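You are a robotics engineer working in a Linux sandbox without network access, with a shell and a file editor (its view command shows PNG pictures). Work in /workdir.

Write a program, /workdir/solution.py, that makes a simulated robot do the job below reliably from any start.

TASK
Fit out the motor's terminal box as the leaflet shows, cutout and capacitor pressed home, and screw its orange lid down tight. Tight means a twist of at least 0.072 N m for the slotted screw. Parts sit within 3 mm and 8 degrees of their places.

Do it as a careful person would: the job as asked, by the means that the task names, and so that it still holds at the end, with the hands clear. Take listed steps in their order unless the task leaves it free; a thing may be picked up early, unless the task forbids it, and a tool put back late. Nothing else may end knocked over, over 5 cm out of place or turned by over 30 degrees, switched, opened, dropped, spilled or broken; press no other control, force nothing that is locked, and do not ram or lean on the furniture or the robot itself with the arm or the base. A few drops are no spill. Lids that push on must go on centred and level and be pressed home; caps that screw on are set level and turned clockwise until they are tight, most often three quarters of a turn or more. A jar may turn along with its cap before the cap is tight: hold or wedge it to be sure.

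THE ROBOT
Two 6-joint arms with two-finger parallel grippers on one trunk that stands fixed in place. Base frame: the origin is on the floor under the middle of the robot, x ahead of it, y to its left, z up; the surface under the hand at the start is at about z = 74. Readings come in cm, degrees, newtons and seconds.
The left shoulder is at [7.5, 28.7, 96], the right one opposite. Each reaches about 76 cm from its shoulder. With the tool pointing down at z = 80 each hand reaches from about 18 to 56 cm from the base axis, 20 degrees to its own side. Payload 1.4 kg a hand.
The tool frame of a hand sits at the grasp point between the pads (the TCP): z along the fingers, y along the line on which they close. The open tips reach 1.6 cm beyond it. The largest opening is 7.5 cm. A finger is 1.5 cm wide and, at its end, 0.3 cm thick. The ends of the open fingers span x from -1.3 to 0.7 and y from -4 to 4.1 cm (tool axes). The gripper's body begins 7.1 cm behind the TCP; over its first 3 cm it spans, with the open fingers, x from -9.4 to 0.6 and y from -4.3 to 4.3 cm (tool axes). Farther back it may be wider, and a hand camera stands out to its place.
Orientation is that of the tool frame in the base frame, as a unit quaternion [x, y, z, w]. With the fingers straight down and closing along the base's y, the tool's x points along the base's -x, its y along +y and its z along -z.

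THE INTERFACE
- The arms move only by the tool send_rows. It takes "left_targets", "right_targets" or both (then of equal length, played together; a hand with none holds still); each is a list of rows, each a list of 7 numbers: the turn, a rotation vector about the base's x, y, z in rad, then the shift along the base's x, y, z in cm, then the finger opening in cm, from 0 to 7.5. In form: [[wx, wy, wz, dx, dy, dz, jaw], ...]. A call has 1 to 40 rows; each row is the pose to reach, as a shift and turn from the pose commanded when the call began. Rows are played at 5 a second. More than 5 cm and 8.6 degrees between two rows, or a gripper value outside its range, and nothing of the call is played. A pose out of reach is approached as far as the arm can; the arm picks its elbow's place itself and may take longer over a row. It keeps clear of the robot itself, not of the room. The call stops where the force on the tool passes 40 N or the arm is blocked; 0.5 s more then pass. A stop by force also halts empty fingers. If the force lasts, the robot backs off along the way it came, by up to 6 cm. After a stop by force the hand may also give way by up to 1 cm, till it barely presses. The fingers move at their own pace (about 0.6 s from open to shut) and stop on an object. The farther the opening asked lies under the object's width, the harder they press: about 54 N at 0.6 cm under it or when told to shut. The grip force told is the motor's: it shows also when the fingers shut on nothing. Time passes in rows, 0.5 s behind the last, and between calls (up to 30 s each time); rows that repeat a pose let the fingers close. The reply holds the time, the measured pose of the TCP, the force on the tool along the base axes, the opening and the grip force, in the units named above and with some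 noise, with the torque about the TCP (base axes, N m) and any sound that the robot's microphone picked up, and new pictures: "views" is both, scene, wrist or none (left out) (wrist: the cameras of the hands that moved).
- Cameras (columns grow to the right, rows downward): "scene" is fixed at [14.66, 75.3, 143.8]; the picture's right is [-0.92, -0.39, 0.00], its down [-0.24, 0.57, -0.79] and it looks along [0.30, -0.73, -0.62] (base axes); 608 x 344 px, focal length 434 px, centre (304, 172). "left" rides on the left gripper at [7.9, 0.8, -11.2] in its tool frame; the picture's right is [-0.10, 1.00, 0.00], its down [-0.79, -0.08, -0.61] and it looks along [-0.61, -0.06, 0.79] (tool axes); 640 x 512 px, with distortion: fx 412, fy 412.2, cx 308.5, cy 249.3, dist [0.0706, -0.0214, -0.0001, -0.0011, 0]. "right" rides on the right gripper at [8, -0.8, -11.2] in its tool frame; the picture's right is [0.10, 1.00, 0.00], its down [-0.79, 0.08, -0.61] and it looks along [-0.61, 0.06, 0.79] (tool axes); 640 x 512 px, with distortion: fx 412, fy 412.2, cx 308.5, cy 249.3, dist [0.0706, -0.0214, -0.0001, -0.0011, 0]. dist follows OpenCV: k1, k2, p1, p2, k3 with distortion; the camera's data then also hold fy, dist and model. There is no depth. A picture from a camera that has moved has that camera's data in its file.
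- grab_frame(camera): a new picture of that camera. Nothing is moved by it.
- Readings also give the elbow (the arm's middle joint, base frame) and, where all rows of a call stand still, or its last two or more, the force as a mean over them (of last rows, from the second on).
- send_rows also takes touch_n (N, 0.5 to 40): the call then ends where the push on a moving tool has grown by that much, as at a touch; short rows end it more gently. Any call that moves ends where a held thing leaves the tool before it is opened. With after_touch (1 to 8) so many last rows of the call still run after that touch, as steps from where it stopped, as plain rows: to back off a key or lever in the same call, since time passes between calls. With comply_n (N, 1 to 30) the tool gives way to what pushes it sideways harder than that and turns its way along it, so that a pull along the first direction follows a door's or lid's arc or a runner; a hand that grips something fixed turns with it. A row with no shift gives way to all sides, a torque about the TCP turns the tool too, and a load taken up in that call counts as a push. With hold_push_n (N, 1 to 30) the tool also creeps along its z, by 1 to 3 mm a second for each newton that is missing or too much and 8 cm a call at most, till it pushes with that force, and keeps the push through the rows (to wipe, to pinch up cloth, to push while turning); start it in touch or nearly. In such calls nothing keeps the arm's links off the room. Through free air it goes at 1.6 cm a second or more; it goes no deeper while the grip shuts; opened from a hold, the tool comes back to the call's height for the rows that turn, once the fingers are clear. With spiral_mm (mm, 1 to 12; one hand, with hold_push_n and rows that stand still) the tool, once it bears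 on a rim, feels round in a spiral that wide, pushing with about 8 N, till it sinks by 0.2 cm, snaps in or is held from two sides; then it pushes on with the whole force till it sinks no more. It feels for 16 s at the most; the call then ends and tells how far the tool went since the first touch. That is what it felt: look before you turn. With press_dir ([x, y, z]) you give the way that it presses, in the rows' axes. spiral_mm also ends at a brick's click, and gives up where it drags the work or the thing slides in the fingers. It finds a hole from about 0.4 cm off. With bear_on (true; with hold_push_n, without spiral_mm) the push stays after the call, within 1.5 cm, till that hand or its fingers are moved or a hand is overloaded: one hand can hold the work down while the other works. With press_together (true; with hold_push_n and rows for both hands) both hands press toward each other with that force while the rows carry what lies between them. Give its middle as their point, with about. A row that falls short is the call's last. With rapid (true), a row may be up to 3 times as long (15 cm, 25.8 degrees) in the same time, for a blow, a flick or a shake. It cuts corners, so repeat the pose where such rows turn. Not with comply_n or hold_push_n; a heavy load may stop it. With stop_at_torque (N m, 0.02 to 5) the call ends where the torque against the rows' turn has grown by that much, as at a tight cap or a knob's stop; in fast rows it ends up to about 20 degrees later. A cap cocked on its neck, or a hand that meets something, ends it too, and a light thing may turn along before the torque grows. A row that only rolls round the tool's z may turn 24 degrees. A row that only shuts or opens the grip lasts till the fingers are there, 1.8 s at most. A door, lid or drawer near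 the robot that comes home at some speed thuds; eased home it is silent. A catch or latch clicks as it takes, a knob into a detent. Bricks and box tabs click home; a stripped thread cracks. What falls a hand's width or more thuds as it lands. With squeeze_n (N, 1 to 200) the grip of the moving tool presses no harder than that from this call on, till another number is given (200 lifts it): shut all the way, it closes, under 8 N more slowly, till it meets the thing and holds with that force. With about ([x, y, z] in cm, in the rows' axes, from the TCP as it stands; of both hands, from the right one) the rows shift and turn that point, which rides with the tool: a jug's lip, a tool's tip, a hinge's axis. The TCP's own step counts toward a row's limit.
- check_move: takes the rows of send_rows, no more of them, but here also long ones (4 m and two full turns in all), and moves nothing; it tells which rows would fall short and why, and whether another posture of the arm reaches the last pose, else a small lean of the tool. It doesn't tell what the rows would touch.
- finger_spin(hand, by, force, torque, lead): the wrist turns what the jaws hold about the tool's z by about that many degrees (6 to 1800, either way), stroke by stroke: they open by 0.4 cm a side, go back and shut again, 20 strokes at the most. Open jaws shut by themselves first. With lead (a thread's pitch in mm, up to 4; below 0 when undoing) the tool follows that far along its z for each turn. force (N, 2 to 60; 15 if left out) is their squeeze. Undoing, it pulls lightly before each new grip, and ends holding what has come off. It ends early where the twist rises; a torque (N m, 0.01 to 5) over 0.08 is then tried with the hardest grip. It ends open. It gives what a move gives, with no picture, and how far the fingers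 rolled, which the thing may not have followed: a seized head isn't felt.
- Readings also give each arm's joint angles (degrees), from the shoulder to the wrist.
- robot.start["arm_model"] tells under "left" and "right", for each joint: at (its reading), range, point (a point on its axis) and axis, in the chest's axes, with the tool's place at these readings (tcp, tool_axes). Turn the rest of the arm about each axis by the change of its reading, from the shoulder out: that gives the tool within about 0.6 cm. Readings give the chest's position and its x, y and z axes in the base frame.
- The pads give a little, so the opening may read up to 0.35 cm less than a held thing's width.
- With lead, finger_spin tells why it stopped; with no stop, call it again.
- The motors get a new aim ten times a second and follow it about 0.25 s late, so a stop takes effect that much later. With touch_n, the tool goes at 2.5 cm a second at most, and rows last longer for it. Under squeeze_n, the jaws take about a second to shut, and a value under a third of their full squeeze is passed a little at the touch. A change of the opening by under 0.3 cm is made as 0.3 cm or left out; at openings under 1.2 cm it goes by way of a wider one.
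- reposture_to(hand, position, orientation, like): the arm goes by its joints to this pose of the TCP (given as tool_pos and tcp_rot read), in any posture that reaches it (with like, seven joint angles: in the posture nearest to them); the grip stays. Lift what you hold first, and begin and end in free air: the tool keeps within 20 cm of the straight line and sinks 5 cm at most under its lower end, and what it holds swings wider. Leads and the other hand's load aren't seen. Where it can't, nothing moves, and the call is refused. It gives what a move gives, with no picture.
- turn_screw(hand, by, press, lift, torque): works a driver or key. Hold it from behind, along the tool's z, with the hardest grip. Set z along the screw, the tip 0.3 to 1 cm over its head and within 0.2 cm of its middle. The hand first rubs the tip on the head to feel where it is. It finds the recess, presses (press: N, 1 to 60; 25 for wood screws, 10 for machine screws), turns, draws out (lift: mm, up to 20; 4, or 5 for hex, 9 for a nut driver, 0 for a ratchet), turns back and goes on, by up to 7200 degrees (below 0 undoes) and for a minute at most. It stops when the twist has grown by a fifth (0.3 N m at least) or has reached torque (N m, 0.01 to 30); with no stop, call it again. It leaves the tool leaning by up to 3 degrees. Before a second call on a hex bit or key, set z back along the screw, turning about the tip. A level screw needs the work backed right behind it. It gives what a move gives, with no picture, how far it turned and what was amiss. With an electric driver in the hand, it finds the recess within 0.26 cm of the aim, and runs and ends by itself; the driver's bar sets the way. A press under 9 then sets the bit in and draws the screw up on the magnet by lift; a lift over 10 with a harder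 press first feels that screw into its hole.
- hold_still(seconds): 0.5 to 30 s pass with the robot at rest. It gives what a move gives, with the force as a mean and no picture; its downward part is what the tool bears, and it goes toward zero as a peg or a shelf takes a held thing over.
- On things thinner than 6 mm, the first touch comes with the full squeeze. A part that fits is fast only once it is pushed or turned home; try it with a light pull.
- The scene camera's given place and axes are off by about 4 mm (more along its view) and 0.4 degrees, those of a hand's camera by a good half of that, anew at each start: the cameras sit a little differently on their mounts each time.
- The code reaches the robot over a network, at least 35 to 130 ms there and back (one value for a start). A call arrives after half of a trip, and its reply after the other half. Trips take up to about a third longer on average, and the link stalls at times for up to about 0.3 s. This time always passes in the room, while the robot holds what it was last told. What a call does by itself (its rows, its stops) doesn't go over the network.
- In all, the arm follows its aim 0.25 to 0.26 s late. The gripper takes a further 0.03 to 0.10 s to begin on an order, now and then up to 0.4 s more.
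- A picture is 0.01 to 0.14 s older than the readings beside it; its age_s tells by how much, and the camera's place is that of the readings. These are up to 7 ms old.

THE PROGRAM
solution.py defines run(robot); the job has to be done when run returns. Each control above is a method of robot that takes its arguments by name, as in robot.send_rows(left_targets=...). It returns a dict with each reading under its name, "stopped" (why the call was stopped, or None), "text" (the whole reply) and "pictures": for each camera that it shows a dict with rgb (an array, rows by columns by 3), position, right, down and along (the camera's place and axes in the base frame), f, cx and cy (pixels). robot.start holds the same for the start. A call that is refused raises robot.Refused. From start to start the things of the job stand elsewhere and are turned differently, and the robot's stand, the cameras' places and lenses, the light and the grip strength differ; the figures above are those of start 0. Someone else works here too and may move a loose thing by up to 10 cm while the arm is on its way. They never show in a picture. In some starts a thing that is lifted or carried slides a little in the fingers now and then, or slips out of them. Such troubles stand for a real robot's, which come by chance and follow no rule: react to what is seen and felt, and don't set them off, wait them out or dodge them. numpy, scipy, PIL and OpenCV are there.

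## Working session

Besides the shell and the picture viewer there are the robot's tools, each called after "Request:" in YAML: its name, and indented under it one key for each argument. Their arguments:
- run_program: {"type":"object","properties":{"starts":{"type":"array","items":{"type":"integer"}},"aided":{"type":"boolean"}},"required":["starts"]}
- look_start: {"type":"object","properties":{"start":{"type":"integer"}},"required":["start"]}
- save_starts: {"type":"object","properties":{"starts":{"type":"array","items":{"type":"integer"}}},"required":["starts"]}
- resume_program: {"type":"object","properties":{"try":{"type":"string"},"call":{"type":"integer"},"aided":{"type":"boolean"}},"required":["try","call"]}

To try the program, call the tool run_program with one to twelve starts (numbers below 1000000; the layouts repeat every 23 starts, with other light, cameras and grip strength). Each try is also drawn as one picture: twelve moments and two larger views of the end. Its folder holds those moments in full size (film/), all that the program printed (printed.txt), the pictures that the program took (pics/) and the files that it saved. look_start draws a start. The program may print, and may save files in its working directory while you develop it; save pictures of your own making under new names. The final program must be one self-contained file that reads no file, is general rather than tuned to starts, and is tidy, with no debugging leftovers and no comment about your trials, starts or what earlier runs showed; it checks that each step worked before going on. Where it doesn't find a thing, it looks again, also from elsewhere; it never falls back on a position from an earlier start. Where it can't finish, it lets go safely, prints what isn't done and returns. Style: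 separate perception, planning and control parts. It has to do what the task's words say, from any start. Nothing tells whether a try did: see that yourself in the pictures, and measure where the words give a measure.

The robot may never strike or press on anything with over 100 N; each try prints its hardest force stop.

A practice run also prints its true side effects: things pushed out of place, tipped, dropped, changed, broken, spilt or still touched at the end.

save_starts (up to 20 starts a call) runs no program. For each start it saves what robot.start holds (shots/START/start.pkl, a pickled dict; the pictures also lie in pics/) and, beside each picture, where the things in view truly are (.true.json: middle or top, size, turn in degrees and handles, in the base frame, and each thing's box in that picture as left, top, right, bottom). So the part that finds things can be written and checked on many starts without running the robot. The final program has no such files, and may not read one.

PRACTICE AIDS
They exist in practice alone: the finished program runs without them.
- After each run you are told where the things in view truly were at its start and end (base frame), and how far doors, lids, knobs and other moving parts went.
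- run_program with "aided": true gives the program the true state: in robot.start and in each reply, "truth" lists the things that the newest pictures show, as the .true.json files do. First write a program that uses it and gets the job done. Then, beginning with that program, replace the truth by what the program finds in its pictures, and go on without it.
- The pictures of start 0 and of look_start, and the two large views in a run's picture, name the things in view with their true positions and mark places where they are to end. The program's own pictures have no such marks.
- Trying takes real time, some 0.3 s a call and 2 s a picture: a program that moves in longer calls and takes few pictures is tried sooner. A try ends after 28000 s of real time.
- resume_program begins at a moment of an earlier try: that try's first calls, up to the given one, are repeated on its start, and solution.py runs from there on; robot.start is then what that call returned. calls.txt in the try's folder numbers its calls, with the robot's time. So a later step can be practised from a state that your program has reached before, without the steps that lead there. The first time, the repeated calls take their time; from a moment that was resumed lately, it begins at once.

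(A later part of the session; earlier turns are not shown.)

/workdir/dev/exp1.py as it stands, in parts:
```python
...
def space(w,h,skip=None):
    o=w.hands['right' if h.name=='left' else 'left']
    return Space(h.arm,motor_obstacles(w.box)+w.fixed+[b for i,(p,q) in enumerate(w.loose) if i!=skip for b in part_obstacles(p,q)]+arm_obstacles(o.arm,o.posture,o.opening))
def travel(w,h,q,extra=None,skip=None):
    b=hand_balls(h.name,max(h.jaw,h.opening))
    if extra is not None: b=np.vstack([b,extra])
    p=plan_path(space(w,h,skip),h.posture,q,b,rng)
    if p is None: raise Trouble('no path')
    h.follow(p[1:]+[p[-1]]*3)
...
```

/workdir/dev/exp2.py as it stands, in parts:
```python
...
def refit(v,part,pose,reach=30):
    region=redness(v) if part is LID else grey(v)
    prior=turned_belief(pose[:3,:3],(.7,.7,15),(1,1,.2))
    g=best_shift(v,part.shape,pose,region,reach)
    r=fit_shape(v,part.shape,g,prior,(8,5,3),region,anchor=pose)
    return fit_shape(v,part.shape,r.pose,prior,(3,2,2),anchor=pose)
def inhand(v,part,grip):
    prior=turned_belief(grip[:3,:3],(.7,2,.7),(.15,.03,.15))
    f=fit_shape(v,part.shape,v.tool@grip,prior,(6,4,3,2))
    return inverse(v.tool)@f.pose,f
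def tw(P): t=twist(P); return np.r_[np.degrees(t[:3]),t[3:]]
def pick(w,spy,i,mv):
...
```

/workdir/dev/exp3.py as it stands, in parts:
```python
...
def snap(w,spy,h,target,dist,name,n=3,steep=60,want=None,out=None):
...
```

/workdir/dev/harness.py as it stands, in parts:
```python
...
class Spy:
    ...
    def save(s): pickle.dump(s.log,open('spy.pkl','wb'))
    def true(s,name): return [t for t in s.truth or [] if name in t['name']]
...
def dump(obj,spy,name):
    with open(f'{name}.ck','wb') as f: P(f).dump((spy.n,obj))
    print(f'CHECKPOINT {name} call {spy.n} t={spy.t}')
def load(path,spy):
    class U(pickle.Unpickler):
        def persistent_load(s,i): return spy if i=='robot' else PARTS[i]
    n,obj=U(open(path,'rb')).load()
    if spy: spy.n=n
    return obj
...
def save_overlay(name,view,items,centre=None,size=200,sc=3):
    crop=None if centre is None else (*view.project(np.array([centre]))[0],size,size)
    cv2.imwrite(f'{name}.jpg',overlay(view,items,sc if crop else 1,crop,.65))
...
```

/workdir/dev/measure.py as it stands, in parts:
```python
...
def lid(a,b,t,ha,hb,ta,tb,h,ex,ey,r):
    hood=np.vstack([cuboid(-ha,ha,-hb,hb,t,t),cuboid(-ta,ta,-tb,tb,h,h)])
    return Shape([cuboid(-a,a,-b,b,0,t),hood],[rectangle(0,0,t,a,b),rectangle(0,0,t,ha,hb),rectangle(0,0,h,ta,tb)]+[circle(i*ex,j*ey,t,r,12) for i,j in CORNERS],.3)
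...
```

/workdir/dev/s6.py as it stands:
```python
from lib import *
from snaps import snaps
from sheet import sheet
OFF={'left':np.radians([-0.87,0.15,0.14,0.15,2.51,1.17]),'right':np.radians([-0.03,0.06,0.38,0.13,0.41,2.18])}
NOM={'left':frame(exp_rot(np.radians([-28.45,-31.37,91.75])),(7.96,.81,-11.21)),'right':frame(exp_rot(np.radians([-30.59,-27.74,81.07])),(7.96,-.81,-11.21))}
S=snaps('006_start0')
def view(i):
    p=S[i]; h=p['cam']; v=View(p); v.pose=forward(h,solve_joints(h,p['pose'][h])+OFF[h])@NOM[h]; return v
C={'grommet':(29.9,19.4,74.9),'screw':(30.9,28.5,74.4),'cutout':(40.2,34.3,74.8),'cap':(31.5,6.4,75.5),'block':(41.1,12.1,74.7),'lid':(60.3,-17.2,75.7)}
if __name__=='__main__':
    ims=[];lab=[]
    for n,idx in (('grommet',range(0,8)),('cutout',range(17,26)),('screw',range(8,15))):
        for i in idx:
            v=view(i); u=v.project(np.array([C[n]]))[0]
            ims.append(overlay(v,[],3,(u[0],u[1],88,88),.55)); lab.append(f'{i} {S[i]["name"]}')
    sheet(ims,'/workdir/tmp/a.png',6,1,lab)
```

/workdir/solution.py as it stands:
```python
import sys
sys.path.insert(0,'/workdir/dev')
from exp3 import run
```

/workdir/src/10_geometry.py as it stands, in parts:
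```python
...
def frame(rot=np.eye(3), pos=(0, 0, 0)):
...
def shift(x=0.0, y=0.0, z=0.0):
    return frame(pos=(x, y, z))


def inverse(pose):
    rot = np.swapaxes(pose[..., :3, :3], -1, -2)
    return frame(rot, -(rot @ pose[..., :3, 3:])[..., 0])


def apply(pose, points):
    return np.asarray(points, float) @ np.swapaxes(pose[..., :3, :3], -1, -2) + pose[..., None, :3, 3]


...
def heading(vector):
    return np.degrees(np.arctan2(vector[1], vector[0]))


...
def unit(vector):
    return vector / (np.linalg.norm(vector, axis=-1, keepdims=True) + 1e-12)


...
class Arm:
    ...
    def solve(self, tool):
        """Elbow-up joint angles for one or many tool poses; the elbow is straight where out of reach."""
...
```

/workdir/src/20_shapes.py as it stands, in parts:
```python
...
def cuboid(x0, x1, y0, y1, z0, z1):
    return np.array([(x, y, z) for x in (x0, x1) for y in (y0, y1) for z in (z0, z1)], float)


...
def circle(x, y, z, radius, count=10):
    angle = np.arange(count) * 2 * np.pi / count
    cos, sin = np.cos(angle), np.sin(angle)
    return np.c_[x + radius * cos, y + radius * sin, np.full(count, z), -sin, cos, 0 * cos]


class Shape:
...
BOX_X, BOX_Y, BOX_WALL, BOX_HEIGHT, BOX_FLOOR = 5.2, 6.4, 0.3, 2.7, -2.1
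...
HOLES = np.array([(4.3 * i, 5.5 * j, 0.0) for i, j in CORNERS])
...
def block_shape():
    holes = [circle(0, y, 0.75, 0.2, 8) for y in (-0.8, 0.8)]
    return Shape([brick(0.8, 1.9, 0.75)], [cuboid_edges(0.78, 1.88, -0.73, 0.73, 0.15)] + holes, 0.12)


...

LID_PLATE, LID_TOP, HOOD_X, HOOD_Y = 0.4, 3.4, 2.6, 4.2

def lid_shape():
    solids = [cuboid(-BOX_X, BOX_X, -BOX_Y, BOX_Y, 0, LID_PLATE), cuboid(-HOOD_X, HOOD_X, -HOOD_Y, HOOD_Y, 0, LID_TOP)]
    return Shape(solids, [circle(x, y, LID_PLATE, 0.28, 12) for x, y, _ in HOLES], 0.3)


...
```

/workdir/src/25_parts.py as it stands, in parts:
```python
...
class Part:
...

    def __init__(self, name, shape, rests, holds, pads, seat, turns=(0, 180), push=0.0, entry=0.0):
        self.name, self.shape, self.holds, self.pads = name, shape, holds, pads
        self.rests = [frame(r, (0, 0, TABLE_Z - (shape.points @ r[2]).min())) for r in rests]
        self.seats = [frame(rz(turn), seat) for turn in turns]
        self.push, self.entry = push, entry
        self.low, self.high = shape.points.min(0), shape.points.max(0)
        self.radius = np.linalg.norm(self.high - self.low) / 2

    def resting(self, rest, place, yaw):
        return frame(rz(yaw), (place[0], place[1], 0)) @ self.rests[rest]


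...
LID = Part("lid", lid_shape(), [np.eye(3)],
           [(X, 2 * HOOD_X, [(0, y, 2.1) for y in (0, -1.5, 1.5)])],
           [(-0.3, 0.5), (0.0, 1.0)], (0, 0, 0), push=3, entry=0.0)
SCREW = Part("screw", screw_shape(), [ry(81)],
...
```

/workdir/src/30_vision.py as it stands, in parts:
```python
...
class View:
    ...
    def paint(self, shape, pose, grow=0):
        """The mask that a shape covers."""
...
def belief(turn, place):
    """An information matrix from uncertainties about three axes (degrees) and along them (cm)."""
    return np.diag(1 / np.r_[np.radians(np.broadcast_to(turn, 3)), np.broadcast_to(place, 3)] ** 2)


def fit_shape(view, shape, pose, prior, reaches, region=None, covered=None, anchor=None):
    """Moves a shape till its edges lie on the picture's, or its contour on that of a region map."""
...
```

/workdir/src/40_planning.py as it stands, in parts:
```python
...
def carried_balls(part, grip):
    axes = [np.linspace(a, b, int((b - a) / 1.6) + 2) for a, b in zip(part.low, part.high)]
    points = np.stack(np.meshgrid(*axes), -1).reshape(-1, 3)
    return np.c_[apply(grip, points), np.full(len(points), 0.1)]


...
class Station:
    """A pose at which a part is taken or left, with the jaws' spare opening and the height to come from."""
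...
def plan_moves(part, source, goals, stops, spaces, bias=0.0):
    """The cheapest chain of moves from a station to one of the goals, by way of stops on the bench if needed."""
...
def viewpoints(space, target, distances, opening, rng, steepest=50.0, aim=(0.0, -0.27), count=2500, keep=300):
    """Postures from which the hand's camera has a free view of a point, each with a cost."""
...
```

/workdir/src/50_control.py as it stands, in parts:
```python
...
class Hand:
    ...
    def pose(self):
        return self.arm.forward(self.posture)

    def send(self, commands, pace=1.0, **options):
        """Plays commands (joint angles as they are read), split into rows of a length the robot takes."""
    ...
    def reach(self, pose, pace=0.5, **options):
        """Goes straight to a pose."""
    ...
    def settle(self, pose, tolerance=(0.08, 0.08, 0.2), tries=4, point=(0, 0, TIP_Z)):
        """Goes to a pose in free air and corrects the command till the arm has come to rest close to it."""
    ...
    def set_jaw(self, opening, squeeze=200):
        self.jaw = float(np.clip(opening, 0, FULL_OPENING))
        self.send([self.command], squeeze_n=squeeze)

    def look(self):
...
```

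```bash
cd /workdir; cat dev/lib.py dev/harness.py dev/exp1.py dev/exp2.py dev/exp3.py dev/plantest.py; cat tools/*.py
```

```text
import glob,sys
sys.path[:0]=['/workdir/tools','/workdir/dev']
for _f in sorted(glob.glob('/workdir/src/*.py')): exec(compile(open(_f).read(),_f,'exec'))
np.set_printoptions(precision=2,suppress=True,linewidth=170)
def overlay(view,items,sc=2,crop=None,gamma=1):
    im=cv2.resize((255*(view.rgb[...,::-1]/255.)**gamma).astype(np.uint8),None,fx=sc,fy=sc,interpolation=cv2.INTER_CUBIC)
    for k,(shape,pose) in enumerate(items):
        s=silhouette(view,shape,pose); eye=(inverse(pose)@view.pose)[:3,3]
        if len(shape.edges): s=np.vstack([s,shape.edges[~shape.hides(shape.edges[:,:3],eye)]])
        for u in (view.project(s[:,:3],pose)+.5)*sc-.5:
            if np.abs(u).max()<1e4: cv2.circle(im,tuple(int(v) for v in (u*16).round()),10,[(0,255,0),(255,255,0),(255,0,255)][k%3],-1,cv2.LINE_AA,4)
    if crop is not None:
        u,v,w,h=crop; u=int(np.clip(u-w//2,0,view.size[0]-w)); v=int(np.clip(v-h//2,0,view.size[1]-h))
        im=im[int(v*sc):int((v+h)*sc),int(u*sc):int((u+w)*sc)]
    return im
import lib, pickle, io, os, time, json
from lib import *
class Spy:
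    """wraps the robot: counts calls, logs replies, keeps the truth"""
    def __init__(s,robot,n=0):
        s.r=robot; s.start=robot.start; s.n=n; s.log=[]; s.Refused=robot.Refused; s.truth=robot.start.get('truth'); s.t=robot.start.get('time',0); s.last=robot.start; s.tag=''
    def __getattr__(s,k):
        f=getattr(s.r,k)
        def call(**kw):
            r=f(**kw); s.n+=1
            if r.get('pictures') and 'truth' in r: s.truth=r['truth']
            s.t=r.get('time',s.t); s.last=r
            extra=note(r)
            if extra and k!='grab_frame': print(f'  [{s.n} t={s.t}] {extra[:260]}')
            q={a:b for a,b in r.items() if a!='pictures'}
            if r.get('pictures'): q['pictures']={c:{**p,'rgb':cv2.imencode('.png',p['rgb'])[1]} for c,p in r['pictures'].items()}
            s.log.append((s.n,k,kw,q,s.tag))
            return r
        return call
    def save(s): pickle.dump(s.log,open('spy.pkl','wb'))
    def true(s,name): return [t for t in s.truth or [] if name in t['name']]
def note(r):
    return ' | '.join(l for l in r['text'].split('\n') if l.strip() and not any(l.startswith(p) for p in ('time:','left_','right_','chest','left joints','right joints')))
PARTS={p.name:p for p in (BLOCK,CUTOUT,CAPACITOR,GROMMET,LID,SCREW)}
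class P(pickle.Pickler):
    def persistent_id(s,o): return 'robot' if isinstance(o,Spy) else o.name if isinstance(o,Part) else None
def dump(obj,spy,name):
    with open(f'{name}.ck','wb') as f: P(f).dump((spy.n,obj))
    print(f'CHECKPOINT {name} call {spy.n} t={spy.t}')
def load(path,spy):
    class U(pickle.Unpickler):
        def persistent_load(s,i): return spy if i=='robot' else PARTS[i]
    n,obj=U(open(path,'rb')).load()
    if spy: spy.n=n
    return obj
def spylog(run):
    L=pickle.load(open(f'/workdir/runs/{run}/spy.pkl','rb'))
    for e in L:
        for p in e[3].get('pictures',{}).values(): p['rgb']=cv2.imdecode(p['rgb'],1)
    return L
def save_overlay(name,view,items,centre=None,size=200,sc=3):
    crop=None if centre is None else (*view.project(np.array([centre]))[0],size,size)
    cv2.imwrite(f'{name}.jpg',overlay(view,items,sc if crop else 1,crop,.65))
def true_box(spy):
    m=spy.true('motor')[0]; return frame(rz(m['yaw']+90),[*m['centre'][:2],88.6])@shift(0,.9,0)
from harness import *
from plantest import truth_pose
import traceback
rng=np.random.default_rng(0)
PARK={'left':np.radians([50,-25,105,70,0,0]),'right':np.radians([-50,-25,105,70,0,0])}
class W: pass
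def space(w,h,skip=None):
    o=w.hands['right' if h.name=='left' else 'left']
    return Space(h.arm,motor_obstacles(w.box)+w.fixed+[b for i,(p,q) in enumerate(w.loose) if i!=skip for b in part_obstacles(p,q)]+arm_obstacles(o.arm,o.posture,o.opening))
def travel(w,h,q,extra=None,skip=None):
    b=hand_balls(h.name,max(h.jaw,h.opening))
    if extra is not None: b=np.vstack([b,extra])
    p=plan_path(space(w,h,skip),h.posture,q,b,rng)
    if p is None: raise Trouble('no path')
    h.follow(p[1:]+[p[-1]]*3)
def setup(spy):
    w=W(); w.hands={n:Hand(spy,n) for n in HANDS}; w.truebox=w.box=true_box(spy)
    w.fixed=[Obstacle(w.box@shift(x,y-.9,-3.6),(2.5,2.5,11.5),2.5) for x,y in((9.5,24.1),(7.2,-44.6))]+[bounds(w.box,cuboid(24,40,-25,10,-15,12))]
    w.loose=[]
    for h in w.hands.values(): travel(w,h,PARK[h.name]); print('park',h.pose[:3,3],np.degrees(h.command-h.read))
    spy.grab_frame(camera='scene'); w.loose=[truth_pose(t) for t in spy.truth if truth_pose(t)]
    sight=[]; views={}
    for h in w.hands.values():
        Q,c=viewpoints(space(w,h),w.box[:3,3]-Z,(21,32),7.5,rng,55)
        if len(Q)<5: print(h.name,'cannot see'); continue
        pick=[int(c.argmin())]
        for _ in range(6): pick.append(int(np.argmax(np.linalg.norm(Q[:,None]-Q[pick],axis=2).min(1)-.25*c)))
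        V=[]
        while pick:
            j=min(pick,key=lambda j:np.linalg.norm((Q[j]-h.posture)*JOINT_REACH)); pick.remove(j)
            travel(w,h,Q[j]); V.append(h.look())
        h.mount=find_mount(V); print(h.name,'mount',twist(inverse(CAMERA_MOUNT[h.name])@h.mount))
        for v in V:
            h.place(v); v.blind=grown(v.blind,6); f=locate_box(v,w.box,90); print(round(f.share,2),end=' ')
            if f.share>.6: sight.append((h.name,v.read,inverse(v.tool)@f.pose,f))
        travel(w,h,PARK[h.name])
    off,w.box,miss=calibrate(sight,w.box)
    for h in w.hands.values(): h.arm=off[h.name]; print(h.name,np.degrees(h.arm.offsets),h.arm.base)
    print('miss',miss,'box err',twist(inverse(w.truebox)@w.box))
    w.fix=w.box@inverse(w.truebox); w.loose=[(p,w.fix@q) for p,q in w.loose]
    return w
def run(robot):
    spy=Spy(robot)
    try:
        w=setup(spy); dump(w,spy,'cal')
    except Exception: traceback.print_exc()
    spy.save()
from exp1 import *
from measure import grey
def turned_belief(rot,turn,place):
    K=np.kron(np.eye(2),rot); return K.T@belief(turn,place)@K
def refit(v,part,pose,reach=30):
    region=redness(v) if part is LID else grey(v)
    prior=turned_belief(pose[:3,:3],(.7,.7,15),(1,1,.2))
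    g=best_shift(v,part.shape,pose,region,reach)
    r=fit_shape(v,part.shape,g,prior,(8,5,3),region,anchor=pose)
    return fit_shape(v,part.shape,r.pose,prior,(3,2,2),anchor=pose)
def inhand(v,part,grip):
    prior=turned_belief(grip[:3,:3],(.7,2,.7),(.15,.03,.15))
    f=fit_shape(v,part.shape,v.tool@grip,prior,(6,4,3,2))
    return inverse(v.tool)@f.pose,f
def tw(P): t=twist(P); return np.r_[np.degrees(t[:3]),t[3:]]
def pick(w,spy,i,mv):
    part,pose=w.loose[i]; h=w.hands[mv.hand]; h.jaw=min(7.5,mv.width+(2 if part is LID else 1.2)); h.lead=np.zeros(6)
    travel(w,h,h.arm.solve(shift(z=2.5)@pose@mv.tool))
    v=h.look(); f=refit(v,part,pose); print('refit',round(f.share,2),tw(inverse(pose)@f.pose),'dz',f.pose[2,3]-pose[2,3]); save_overlay(f'{spy.n}_pre',v,[(part.shape,f.pose)],f.pose[:3,3],400 if part is LID else 120,2 if part is LID else 5)
    yaw=heading((f.pose[:3,:3]@pose[:3,:3].T)[:,0]); pose=frame(rz(yaw)@pose[:3,:3],f.pose[:3,3]); T=pose@mv.tool
    h.settle(shift(z=.8)@T,(.1,.1,.3),3)
    h.reach(shift(z=-.45 if part is SCREW else 0)@T); print('down',(h.pose-T)[:3,3],h.force)
    h.set_jaw(mv.width-.7); print('closed',h.opening,h.reply[h.name+'_gripper_force'],(h.pose-T)[:3,3])
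    grip=inverse(h.pose)@pose; grip[1,3]=inverse(mv.tool)[1,3]; grip[:3,:3]=mv.tool[:3,:3].T
    h.reach(shift(z=2.5)@h.pose); h.follow([h.posture+0*h.lead][:0]+[h.command+h.arm.offsets-h.lead]*2)
    v=h.look(); g,f=inhand(v,part,grip); print('inhand',round(f.share,2),grip[:3,3],g[:3,3],np.degrees(log_rot(g[:3,:3]@grip[:3,:3].T)),h.opening,[(t['centre'],t['tilt'],t['yaw']) for t in spy.true(part.name.split()[-1]) if t['centre'][2]>75.8],(inverse(w.fix)@f.pose)[:3,3])
    save_overlay(f'{spy.n}_held',v,[(part.shape,f.pose)],f.pose[:3,3],400 if part is LID else 120,2 if part is LID else 5)
    return h,g
def run(robot):
    spy=Spy(robot)
    try:
        w=load('/workdir/runs/014_start4/cal.ck',spy)
        i=[k for k,(p,q) in enumerate(w.loose) if p is LID][0]
        sp=[space(w,h,i) for h in w.hands.values()]
        mv=plan_moves(LID,Station(w.loose[i][1],2,2.5),[Station(w.box@g,.5,2) for g in LID.seats],lambda:[],sp)[0]
        h,g=pick(w,spy,i,mv); goal=mv.target.pose
        travel(w,h,h.arm.solve(shift(z=3.5)@goal@inverse(g)),carried_balls(LID,g),i)
        for z in (3.5,1.5):
            h.settle(shift(z=z)@goal@inverse(g),(.2,.2,.3),2)
            v=h.look(); g,fl=inhand(v,LID,g); cov=v.paint(LID.shape,fl.pose,3)
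            f=fit_shape(v,BOX,w.box,belief(1,.5),(10,6,4,3,2),covered=cov); print('box',f.share,f.count,tw(inverse(w.box)@f.pose),'lid',fl.share,g[:3,3])
            save_overlay(f'{spy.n}_box',v,[(BOX,f.pose),(LID.shape,fl.pose)])
        goal=f.pose@inverse(w.box)@goal; T=goal@inverse(g)
        h.settle(shift(z=.4)@T,(.05,.05,.2),5); print((h.pose-T)[:3,3])
        h.reach(shift(z=-.4)@T); print('down',(h.pose-T)[:3,3],h.force)
        h.set_jaw(6.2); h.reach(shift(z=4)@h.pose); v=h.look(); print(spy.true('lid'),spy.true('motor'))
        fl=fit_shape(v,LID.shape,goal,belief(1,.5),(8,5,3,2)); print('lid after',fl.share,tw(inverse(goal)@fl.pose)); save_overlay(f'{spy.n}_lid',v,[(LID.shape,fl.pose)])
        w.loose[i]=(LID,w.box@inverse(f.pose)@fl.pose); travel(w,h,PARK[h.name]); dump(w,spy,'lid')
    except Exception: traceback.print_exc()
    spy.save()
from exp2 import *
def resume(spy,ck):
    w=load(ck,spy)
    for h in w.hands.values(): h.take(spy.start); h.command=h.read.copy(); h.jaw=min(7.5,h.opening); h.lead=np.zeros(6)
    return w
def snap(w,spy,h,target,dist,name,n=3,steep=60,want=None,out=None):
    Q,c=viewpoints(space(w,h),np.array(target,float),dist,7.5,rng,steep,count=6000,keep=3000)
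    if not len(Q): print('none',name); return
    D=unit(np.array(target)-(h.arm.forward(Q)@h.mount)[:,:3,3])
    if want is None:
        pick=[int(c.argmin())]
        for _ in range(n-1): pick.append(int(np.argmax(np.linalg.norm(D[:,None]-D[pick],axis=2).min(1)-.05*c)))
    else: pick=[int(np.argmax(D@unit(np.array(x,float))-.005*c)) for x in want]
    for j in pick:
        travel(w,h,Q[j]); v=h.look(); out.append((name,v,spy.truth)); print(name,D[j])
def run(robot):
    spy=Spy(robot); out=[]
    try:
        w=resume(spy,'/workdir/runs/014_start4/cal.ck'); L,R=w.hands['left'],w.hands['right']; R.jaw=4.5
        i=[k for k,(p,q) in enumerate(w.loose) if p is LID][0]; w.loose[i]=(LID,w.box@shift(0,.7,3))
        c=w.box[:3,3]
        snap(w,spy,L,c+(0,0,3),(20,30),'under',steep=105,want=[(1,-.3,.3),(.3,-1,.3),(.7,-.7,.25)],out=out)
        p=[q for p,q in w.loose if p is CAPACITOR][0]
        snap(w,spy,L,(p@shift(0,-3,0))[:3,3],(15,19),'cap',steep=80,want=[p[:3,1]-.4*Z,p[:3,1]+.6*p[:3,0]-.6*Z,-p[:3,1]-.4*Z],out=out)
        p=[q for p,q in w.loose if p is BLOCK][0]
        snap(w,spy,L,p[:3,3],(15,19),'block',4,steep=65,out=out)
        travel(w,L,PARK['left'])
        R.reach(shift(z=-3.9)@R.pose); R.set_jaw(7.5); R.reach(shift(z=4)@R.pose); w.loose[i]=(LID,w.box@shift(0,.7,0))
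        snap(w,spy,R,c+(0,0,1),(20,26),'lid',5,steep=80,out=out); travel(w,R,PARK['right'])
        snap(w,spy,L,c+(0,0,1),(20,26),'lid',4,steep=80,out=out)
    except Exception: traceback.print_exc()
    for n,v,t in out: v.image=None
    dump((w,out),spy,'views')
from lib import *
import json,time,pickle
def truth_pose(t):
    n=t['name']; c=np.array(t['centre'])
    if 'block' in n: return BLOCK,BLOCK.resting(0,c,t['yaw']+90)
    if 'grommet' in n: return GROMMET,GROMMET.resting(0,c,t['yaw']+90)
    if 'lid' in n: return LID,LID.resting(0,c,t['yaw']+90)
    if 'cutout' in n: return CUTOUT,CUTOUT.resting(0 if t['tilt']<45 else 1,c,t['yaw']+90)
    if 'capac' in n: return CAPACITOR,CAPACITOR.resting(0,c,t['yaw']+90)@shift(0,.4,0)
    if 'slotted' in n: return SCREW,SCREW.resting(0,c,t['yaw'])@shift(0,0,.55)
def things(s):
    L={}
    for c in ('scene','left','right'):
        for t in json.load(open(f'/workdir/shots/{s}/pics/000_{c}.true.json'))['things']: L[(t['name'],tuple(t['centre']))]=t
    return list(L.values())
if __name__=='__main__':
  for s in eval(sys.argv[1]):
    T=things(s); m=[t for t in T if 'motor' in t['name']][0]
    W=frame(rz(m['yaw']+90),[*m['centre'][:2],88.6])@shift(0,.9,0)
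    loose=[truth_pose(t) for t in T if truth_pose(t)]
    fixed=motor_obstacles(W)+[Obstacle(W@shift(x,y-.9,-3.6),(2.5,2.5,11.5),2.5) for x,y in((9.5,24.1),(7.2,-44.6))]+[bounds(W,cuboid(24,40,-25,10,-15,12))]
    order=[BLOCK,CUTOUT,CAPACITOR,GROMMET,LID,SCREW]; loose.sort(key=lambda p:order.index(p[0])); out=[]; t0=time.time(); k=0
    for i,(part,pose) in enumerate(loose):
        obs=fixed+[o for p,q in loose[i+1:] for o in part_obstacles(p,q)]
        spaces=[Space(Arm(h),obs) for h in HANDS]
        touch=-.05 if part is SCREW else .15
        if part is SCREW: goals=[Station(W@frame(pos=HOLES[k]+(0,0,1.0))@g,.5,2.0,0) for g in part.seats]; k+=1
        else: goals=[Station(W@g,.5,1.0-g[2,3]-part.low[2],.1) for g in part.seats]
        def stops():
            P=np.array([(W@shift(x,y,0))[:3,3] for x in range(-20,15,4) for y in range(-34,30,4)]); P[:,2]=75
            d=spaces[0].distance(P,20); P=P[d>part.radius+4]; d=d[d>part.radius+4]; pick=[]
            while len(pick)<12 and len(P):
                j=np.argmax(np.minimum(d,12)-.3*np.abs(np.min([np.hypot(*(P-ARM_BASE[h])[:,:2].T) for h in HANDS],0)-33)); pick.append(P[j]); keep=np.linalg.norm(P-P[j],axis=1)>8; P,d=P[keep],d[keep]
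            return [Station(part.resting(r,p,y),1.2,2.5,touch) for p in pick for y in range(0,360,30) for r in range(len(part.rests) if pose[2,2]<.9 else 1)]
        mv=plan_moves(part,Station(pose,1.2,2.5,touch),goals,stops,spaces)
        if mv is None: out.append(part.name.split()[-1][:5]+':NONE')
        else:
            lean=lambda P:int(np.degrees(np.arccos(-P[2,2]))*(1 if P[2,0]>0 else -1))
            out.append(f"{part.name.split()[-1][:5]}:{''.join(m.hand[0] for m in mv)} {lean(pose@mv[0].tool)}/{lean(mv[-1].target.pose@mv[-1].tool)} w{mv[-1].width:.1f} c{mv[0].cost:.0f}")
        if part is not SCREW: fixed=fixed+part_obstacles(part,W@part.seats[0])
    print(s,f'{time.time()-t0:.0f}s',' | '.join(out),flush=True)
import cv2,numpy as np
COL=[(200,0,0),(0,0,220),(0,150,0),(180,0,180),(0,150,200),(100,100,100)]
def plot(series,w=500,h=300,title='',dots=True):
    im=np.full((h,w,3),255,np.uint8)
    xs=np.concatenate([np.asarray(s[0],float) for s in series]); ys=np.concatenate([np.asarray(s[1],float) for s in series])
    x0,x1,y0,y1=xs.min(),xs.max()+1e-9,ys.min(),ys.max()+1e-9
    f=lambda x,y:(int(40+(x-x0)/(x1-x0)*(w-50)),int(h-20-(y-y0)/(y1-y0)*(h-40)))
    for v in np.linspace(y0,y1,5): cv2.line(im,f(x0,v),f(x1,v),(225,225,225)); cv2.putText(im,f'{v:.2f}',(0,f(x0,v)[1]),0,.35,(0,0,0))
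    for v in np.linspace(x0,x1,5): cv2.line(im,f(v,y0),f(v,y1),(225,225,225)); cv2.putText(im,f'{v:.2f}',(f(v,y0)[0]-20,h-5),0,.35,(0,0,0))
    for k,s in enumerate(series):
        P=[f(a,b) for a,b in zip(s[0],s[1])]
        if len(s)<3: cv2.polylines(im,[np.array(P)],False,COL[k%6],1,cv2.LINE_AA)
        if dots:
            for p in P: cv2.circle(im,p,2,COL[k%6],-1)
    cv2.putText(im,title,(50,14),0,.45,(0,0,0)); return im
import sys, cv2, numpy as np
def sheet(files, out, cols=3, scale=1.0, labels=None):
    ims=[]
    for i,f in enumerate(files):
        im=cv2.imread(f) if isinstance(f,str) else f.copy()
        im=cv2.resize(im,None,fx=scale,fy=scale,interpolation=cv2.INTER_AREA if scale<1 else cv2.INTER_CUBIC)
        lab=labels[i] if labels else (f[-32:] if isinstance(f,str) else str(i))
        cv2.putText(im,str(lab),(4,14),0,0.45,(0,0,0),3); cv2.putText(im,str(lab),(4,14),0,0.45,(0,255,255),1)
        ims.append(im)
    h=max(i.shape[0] for i in ims); w=max(i.shape[1] for i in ims)
    rows=(len(ims)+cols-1)//cols
    S=np.zeros((rows*h,cols*w,3),np.uint8)
    for k,im in enumerate(ims):
        r,c=divmod(k,cols); S[r*h:r*h+im.shape[0],c*w:c*w+im.shape[1]]=im
    cv2.imwrite(out,S)
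if __name__=='__main__':
    sheet(sys.argv[4:],sys.argv[1],int(sys.argv[2]),float(sys.argv[3]))
import pickle,sys,cv2,numpy as np
sys.path.insert(0,'/workdir/tools')
from sheet import sheet
def snaps(run):
    L=pickle.load(open(f'/workdir/runs/{run}/log.pkl','rb'))
    out=[]
    for n,r in L:
        if n=='snap':
            for c,p in r['pictures'].items():
                p=dict(p); p['cam']=c; p['name']=r.get('name'); p['pose']=r.get('pose'); p['q']=r.get('q'); p['truth']=r.get('truth'); out.append(p)
    return out
if __name__=='__main__':
    S=snaps(sys.argv[1]); idx=eval(sys.argv[2]) if len(sys.argv)>2 else range(len(S))
    sc=float(sys.argv[3]) if len(sys.argv)>3 else 1; cols=int(sys.argv[4]) if len(sys.argv)>4 else 3
    idx=[i for i in idx if i<len(S)]
    sheet([cv2.cvtColor(S[i]['rgb'],cv2.COLOR_RGB2BGR) for i in idx],'/workdir/tmp/a.png',cols,sc,[f"{i} {S[i]['name']}" for i in idx]); print(len(S))
```

View /workdir/start0/pics/000_scene.png

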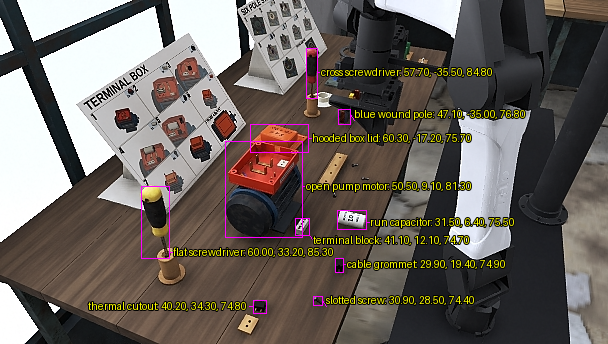

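```bash
cd /workdir; python3 - <<'E'
import re
p='src/20_shapes.py'; s=open(p).read()
s=s.replace("LID_PLATE, LID_TOP, HOOD_X, HOOD_Y = 0.4, 3.4, 2.6, 4.2","LID_PLATE, LID_TOP, LID_LIP, HOOD_X, HOOD_Y = 0.35, 3.0, 0.4, 2.85, 4.45")
s=s.replace("""    solids = [cuboid(-BOX_X, BOX_X, -BOX_Y, BOX_Y, 0, LID_PLATE), cuboid(-HOOD_X, HOOD_X, -HOOD_Y, HOOD_Y, 0, LID_TOP)]
    return Shape(solids, [circle(x, y, LID_PLATE, 0.28, 12) for x, y, _ in HOLES], 0.3)""","""    hood = [cuboid(cut - HOOD_X, HOOD_X - cut, cut - HOOD_Y, HOOD_Y - cut, 0, LID_TOP - 0.09 + cut) for cut in (0, 0.09)]
    solids = [cuboid(-BOX_X, BOX_X, -BOX_Y, BOX_Y, 0, LID_PLATE), np.vstack(hood)]
    return Shape(solids, [circle(x, y, LID_PLATE, 0.29, 12) for x, y, _ in HOLES], 0.3)""")
s=s.replace("circle(0, y, 0.75, 0.2, 8) for y in (-0.8, 0.8)","circle(0, y, 0.75, 0.25, 8) for y in (-0.8, 0.8)")
open(p,'w').write(s)
p='src/25_parts.py'; s=open(p).read()
s=s.replace("push=0.0, entry=0.0):","push=0.0, entry=0.0, feet=0.0):").replace("TABLE_Z - (shape.points @ r[2]).min()","TABLE_Z + feet - (shape.points @ r[2]).min()")
s=s.replace("[(0, y, 2.1) for y in (0, -1.5, 1.5)]","[(0, y, 1.9) for y in (0, -1.5, 1.5)]").replace("push=3, entry=0.0)","push=3, entry=0.4, feet=LID_LIP)")
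open(p,'w').write(s)
E
cat dev/measure.py | head -30; ls runs/016_start4 runs/015_start4; cat runs/015_start4/printed.txt | head -40
```

```text
from s6 import *
from scipy.spatial import cKDTree
def samples_of(v,sh,pose):
    s=silhouette(v,sh,pose)
    if len(sh.edges):
        eye=(inverse(pose)@v.pose)[:3,3]; s=np.vstack([s,sh.edges[~sh.hides(sh.edges[:,:3],eye)]])
    return s
def measure(views,poses,fn,P,free,reaches=(3,2,2,2),prior=belief(1.5,.3)):
    P=dict(P); poses=list(poses); anchors=list(poses)
    for reach in reaches:
        sh=fn(**P); H=np.eye(len(free))/.1**2; g=np.zeros(len(free))
        alt=[fn(**{**P,k:P[k]+.01}) for k in free]; shares=[]
        for i,v in enumerate(views):
            f=fit_shape(v,sh,poses[i],prior,(reach,reach),anchor=anchors[i]); poses[i]=f.pose; shares.append(f.share)
            s=samples_of(v,sh,f.pose); px,nn=pixels_and_normals(v,s,f.pose); ok=v.sees(px); s,px,nn=s[ok],px[ok],nn[ok]
            off,st=find_edges(v.image,px,nn,reach)
            w=(st>5)*np.minimum(st/15,1)/(1+(off/.5)**2)
            Jp=np.stack([np.sum((v.project(s[:,:3],f.pose@from_twist(d))-px)*nn,1) for d in 1e-3*np.eye(6)],1)*1e3
            Jq=[]
            for a in alt:
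                t=samples_of(v,a,f.pose)
                d,j=cKDTree(np.c_[t[:,:3],np.abs(t[:,3:])*.5]).query(np.c_[s[:,:3],np.abs(s[:,3:])*.5])
                dd=t[j,:3]-s[:,:3]; dd-=t[j,3:]*np.sum(dd*t[j,3:],1)[:,None]
                Jq.append(np.where(np.linalg.norm(dd,axis=1)<.025,np.sum((v.project(s[:,:3]+dd,f.pose)-px)*nn,1)/.01,0))
            Jq=np.array(Jq).T
            A=Jp.T@(Jp*w[:,None])+prior; B=Jp.T@(Jq*w[:,None])
            H+=Jq.T@(Jq*w[:,None])-B.T@np.linalg.solve(A,B)
            g+=Jq.T@(w*off)-B.T@np.linalg.solve(A,Jp.T@(w*off)-prior@twist(inverse(anchors[i])@f.pose))
        for k,d in zip(free,np.linalg.solve(H,g)): P[k]+=d
    print({k:round(P[k],3) for k in P},'sd',np.sqrt(np.diag(np.linalg.inv(H))).round(3),'share',np.array(shares))
runs/015_start4:
44_pre.jpg
50_held.jpg
54_box.jpg
57_box.jpg
65_lid.jpg
calls.txt
film
film.png
lid.ck
pics
printed.txt
solution.py
spy.pkl

runs/016_start4:
calls.txt
film
film.png
pics
printed.txt
solution.py
views.ck
refit 0.68 [-0.06 -0.39  0.13 -0.52  0.86  0.3 ] dz 0.30302711661308024
down [0.07 0.   0.32] [0.4 0.2 0.3]
closed 5.65 57.4 [0.11 0.03 0.25]
inhand 0.5 [ 1.03 -0.    2.43] [ 1.05 -0.03  2.38] [ 0.97  0.06 -1.05] 5.65 [([53.1, -30.8, 77.5], 1, -82.0)] [ 52.61 -30.16  76.22]
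box 0.0 0 [-0.01 -0.01 -0.02 -0.05  0.    0.04] lid 0.5454545454545454 [ 1.01 -0.03  2.38]
box 0.8823529411764706 15 [ 0.   -0.26  0.14 -0.13  0.22 -0.05] lid 0.5694444444444444 [ 1.03 -0.03  2.36]
[0.03 0.03 0.46]
down [0.05 0.05 0.22] [ 0.  -0.2  0.7]
[{'name': 'hooded box lid', 'centre': [50.5, 0.7, 89.9], 'size': [12.8, 10.4, 3.4], 'yaw': 90.0, 'tilt': 0, 'foot_top_z': [88.2, 91.6]}] [{'name': 'open pump motor', 'centre': [50.5, -0.9, 81.3], 'size': [21.8, 13.0, 14.6], 'yaw': -90.0, 'tilt': 0, 'foot_top_z': [74.0, 88.6]}]
lid after 0.762589928057554 [-0.36 -1.05  0.22 -0.03  0.12  0.12]
CHECKPOINT lid call 67 t=143.2
```

```bash
cd /workdir; cat > dev/exp4.py <<'E'
from exp3 import *
def goview(w,h,target,dist,steep=50,skip=None,aim=(0,-.27)):
    Q,c=viewpoints(space(w,h,skip),np.array(target,float),dist,7.5,rng,steep,aim)
    j=np.argmin(c+.02*np.linalg.norm((Q-h.posture)*JOINT_REACH,axis=1)); travel(w,h,Q[j],None,skip); return h.look()
def hold(h,n=2): h.send([h.command]*n)
def run(robot):
    spy=Spy(robot)
    try:
        w=load('/workdir/runs/014_start4/cal.ck',spy)
        i=[k for k,(p,q) in enumerate(w.loose) if p is LID][0]; pose=w.loose[i][1]; pose[2,3]=74.4
        sp=[space(w,h,i) for h in w.hands.values()]
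        mv=plan_moves(LID,Station(pose,2,2.5),[Station(w.box@g,.5,2) for g in LID.seats],lambda:[],sp)[0]; h=w.hands[mv.hand]
        v=goview(w,h,pose[:3,3],(25,30),30,i); f=refit(v,LID,pose,60); print('far',f.share,tw(inverse(pose)@f.pose)); save_overlay('far',v,[(LID.shape,f.pose)])
        w.loose[i]=(LID,LID.resting(0,f.pose[:3,3],heading(f.pose[:3,0])))
        h,g=pick(w,spy,i,mv); goal=mv.target.pose; T=goal@inverse(g)
        away=-unit(T[:3,0]*(1,1,0))
        travel(w,h,h.arm.solve(frame(pos=5*away+3*Z)@T),carried_balls(LID,g),i)
        v=h.look(); g,fl=inhand(v,LID,g); cov=v.paint(LID.shape,fl.pose,3)
        f=fit_shape(v,BOX,w.box,belief(1,.5),(10,6,4,3,2),covered=cov); print('box',f.share,f.count,tw(inverse(w.box)@f.pose),'lid',fl.share,g[:3,3])
        save_overlay(f'{spy.n}_box',v,[(BOX,f.pose),(LID.shape,fl.pose)])
        goal=f.pose@inverse(w.box)@goal; T=goal@inverse(g)
        h.reach(shift(z=1.5)@T); h.settle(shift(z=.8)@T,(.05,.05,.2),5); print((h.pose-T)[:3,3])
        h.reach(shift(z=-.5)@T); print('down',tw(inverse(goal)@h.pose@g),h.force)
        h.set_jaw(6.5); h.reach(shift(z=4)@h.pose); v=h.look(); print(spy.true('lid'),spy.true('motor'))
        fl=fit_shape(v,LID.shape,goal,belief(1,.5),(8,5,3,2)); print('lid after',fl.share,tw(inverse(goal)@fl.pose)); save_overlay(f'{spy.n}_lid',v,[(LID.shape,fl.pose)])
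        w.loose[i]=(LID,w.box); out=[]; h.jaw=7.5
        snap(w,spy,h,apply(w.box,HOLES)[0],(14,16),'h0',want=[-Z],out=out); snap(w,spy,h,apply(w.box,HOLES)[1],(14,16),'h1',want=[-Z],out=out)
        for k,(n,v,t) in enumerate(out): save_overlay(n,v,[],apply(w.box,HOLES)[k],100,6)
        travel(w,h,PARK[h.name]); dump(w,spy,'lid')
    except Exception: traceback.print_exc()
    spy.save()
E
sed -i 's/exp3/exp4/' solution.py
```

```text
(no output)
```

Request:
resume_program:
  try: "014_start4"
  call: 41
  aided: true

```text
start 4: the program ran to its end; ended at 173 s after 34 calls; force stops 0; side effects: none; picture: runs/017_start4/film.png
truly, at the start (base frame, cm): terminal block middle [35.9, 6.1, 74.7], turned 180.0 degrees; cable grommet middle [33.9, -13.7, 74.9], turned -34.0 degrees; hooded box lid middle [53.6, -30.8, 75.7], turned -82.0 degrees; thermal cutout middle [61.4, 31.4, 74.9], turned 158.0 degrees; run capacitor middle [31.1, 30.4, 75.5], turned -16.0 degrees; slotted screw middle [33.1, -4.5, 74.3], turned -113.0 degrees; slotted screw middle [38.9, -8.4, 74.3], turned -95.0 degrees; slotted screw middle [33.6, -25.1, 74.4], turned 21.0 degrees; slotted screw middle [39.9, -4.0, 74.4], turned 22.0 degrees; open pump motor middle [50.5, -0.9, 81.3], turned -90.0 degrees; flat screwdriver middle [60.0, 23.2, 85.3], turned -86.0 degrees
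truly, at the end (base frame, cm): terminal block middle [35.9, 6.1, 74.7], turned 180.0 degrees; cable grommet middle [33.9, -13.7, 74.9], turned -34.0 degrees; hooded box lid middle [50.5, 0.0, 89.9], turned 90.0 degrees; run capacitor middle [31.1, 30.4, 75.5], turned -16.0 degrees; blue wound pole middle [40.1, -45.0, 76.8], turned 0.0 degrees; yellow wound pole middle [40.1, -52.0, 76.8], turned 0.0 degrees; red wound pole middle [40.1, -59.0, 76.8], turned 0.0 degrees; blue wound pole middle [47.1, -45.0, 76.8], turned 0.0 degrees; yellow wound pole middle [47.1, -52.0, 76.8], turned 0.0 degrees; red wound pole middle [47.1, -59.0, 76.8], turned 0.0 degrees; cross screwdriver middle [57.7, -45.5, 84.8], turned -107.0 degrees
far 1.0 [-0.24  0.28  0.12 -0.38  0.06 -0.16]
refit 0.82 [-0.05 -0.76  0.02 -0.12  0.22 -0.04] dz -0.037360620354590424
down [0.01 0.01 0.08] [-1.   0.   0.4]
closed 5.65 55.6 [-0.09 -0.02 -0.03]
inhand 0.78 [ 0.77 -0.    2.03] [ 0.76 -0.04  2.07] [ 0.89  0.14 -0.34] 5.65 [([52.7, -30.9, 77.2], 1, -82.0)] [ 52.32 -30.81  75.88]
box 0.8571428571428571 12 [ 0.07  0.06  0.11 -0.1  -0.05  0.02] lid 0.7518248175182481 [ 0.76 -0.05  2.08]
[ 0.09 -0.12  0.87]
down [-0.37  0.43 -0.07 -0.23 -0.08  0.14] [-0.5 -0.1  0.4]
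[{'name': 'hooded box lid', 'centre': [50.5, 0.0, 89.9], 'size': [12.8, 10.4, 3.4], 'yaw': 90.0, 'tilt': 0, 'foot_top_z': [88.2, 91.6]}] [{'name': 'open pump motor', 'centre': [50.5, -0.9, 81.3], 'size': [21.8, 13.0, 14.6], 'yaw': -90.0, 'tilt': 0, 'foot_top_z': [74.0, 88.6]}]
lid after 0.7279411764705882 [-0.26 -0.05  0.11 -0.15  0.01  0.12]
h0 [ 0.5   0.18 -0.85]
h1 [-0.05  0.08 -1.  ]
CHECKPOINT lid call 75 t=172.9
```

```bash
cd /workdir/runs/017_start4; ls; python3 ../../tools/sheet.py ../../tmp/a.png 3 0.75 far.jpg *_box.jpg *_lid.jpg h0.jpg h1.jpg *_held.jpg
```

```text
45_pre.jpg
52_held.jpg
55_box.jpg
65_lid.jpg
calls.txt
far.jpg
film
film.png
h0.jpg
h1.jpg
lid.ck
pics
printed.txt
solution.py
spy.pkl
```

View /workdir/tmp/a.png

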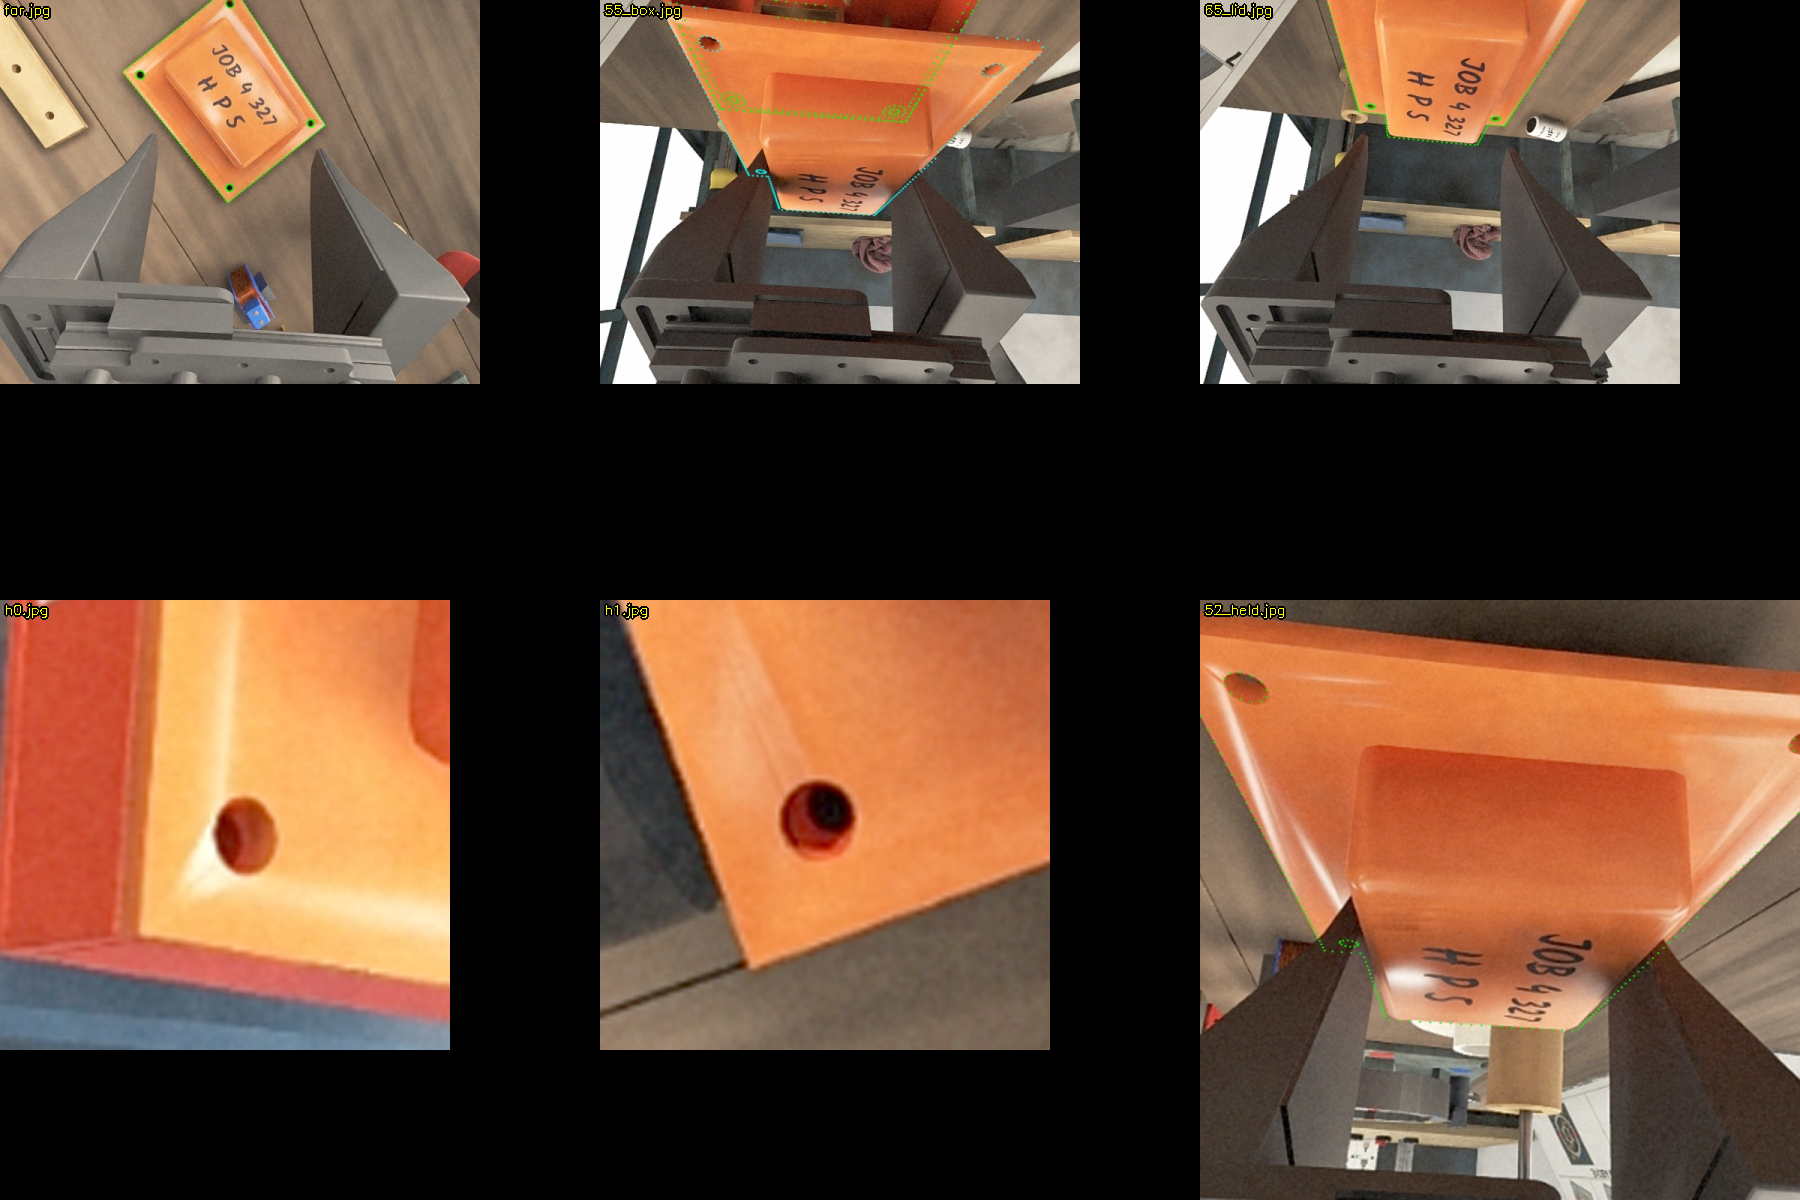

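```bash
cd /workdir; sed -n 30,76p dev/measure.py | grep -n -A6 "def grey\|def dark"; cat > dev/exp5.py <<'E'
from exp4 import *
def lean(P): return int(np.degrees(np.arccos(-P[2,2]))*(1 if P[2,0]>0 else -1))
def screw_options(w):
    out=[]
    for i,(p,pose) in enumerate(w.loose):
        if p is not SCREW: continue
        sp=[space(w,h,i) for h in w.hands.values()]
        for k in range(4):
            mv=plan_moves(SCREW,Station(pose,1.2,2.5,-.05),[Station(w.box@frame(pos=HOLES[k]+(0,0,1.0))@g,.5,2,0) for g in SCREW.seats],lambda:[],sp)
            if mv: out.append((mv[0].cost,i,k,mv[0])); print(i,k,mv[0].hand,round(mv[0].cost,1),lean(pose@mv[0].tool),lean(mv[0].target.pose@mv[0].tool))
    return sorted(out,key=lambda o:o[0])
def run(robot):
    spy=Spy(robot)
    try:
        w=load('/workdir/runs/017_start4/lid.ck',spy)
        c,i,k,mv=screw_options(w)[0]; h=w.hands[mv.hand]; pose=w.loose[i][1]
        v=goview(w,h,pose[:3,3],(14,17),25,i); f=refit(v,SCREW,pose,45); print('far',f.share,tw(inverse(pose)@f.pose)); save_overlay('far',v,[(SCREW.shape,f.pose)],f.pose[:3,3],120,5)
        w.loose[i]=(SCREW,f.pose)
        h,g=pick(w,spy,i,mv); w.now=(i,k,mv,g); dump(w,spy,'held')
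    except Exception: traceback.print_exc()
    spy.save()
E
sed -i 's/exp4/exp5/' solution.py
```

```text
11:def dark(v,k=.55):
12-    g=v.image.max(2); ref=np.median(g[:380]); return np.clip((k*ref-g)/(.2*ref)+.5,0,1)
13:def grey(v):
14-    r,g,b=np.moveaxis(v.image,2,0); c=(r-b)/(r+b+20); ref=np.median(c[:380]); return np.clip((.55*ref-c)/(.3*ref)+.5,0,1)
15-def grommet(w,h,t,g,c,d):
16-    so=[cuboid(-w,w,s*g,s*t,-h,h) for s in(-1,1)]+[cuboid(-c,c,-g,g,-h+.3,h)]+[rod(1,(0,0,.15),(-d,.5),(d,.5))]
17-    top=np.array([(-w,-t),(w,-t),(w,-g),(c,-g),(c,g),(w,g),(w,t),(-w,t),(-w,g),(-c,g),(-c,-g),(-w,-g)])
18-    return Shape(so,[outline(np.c_[top,np.full(12,h)],.1)],.1)
19-def cutout(a,b,top,bot,pin,r,e):
```

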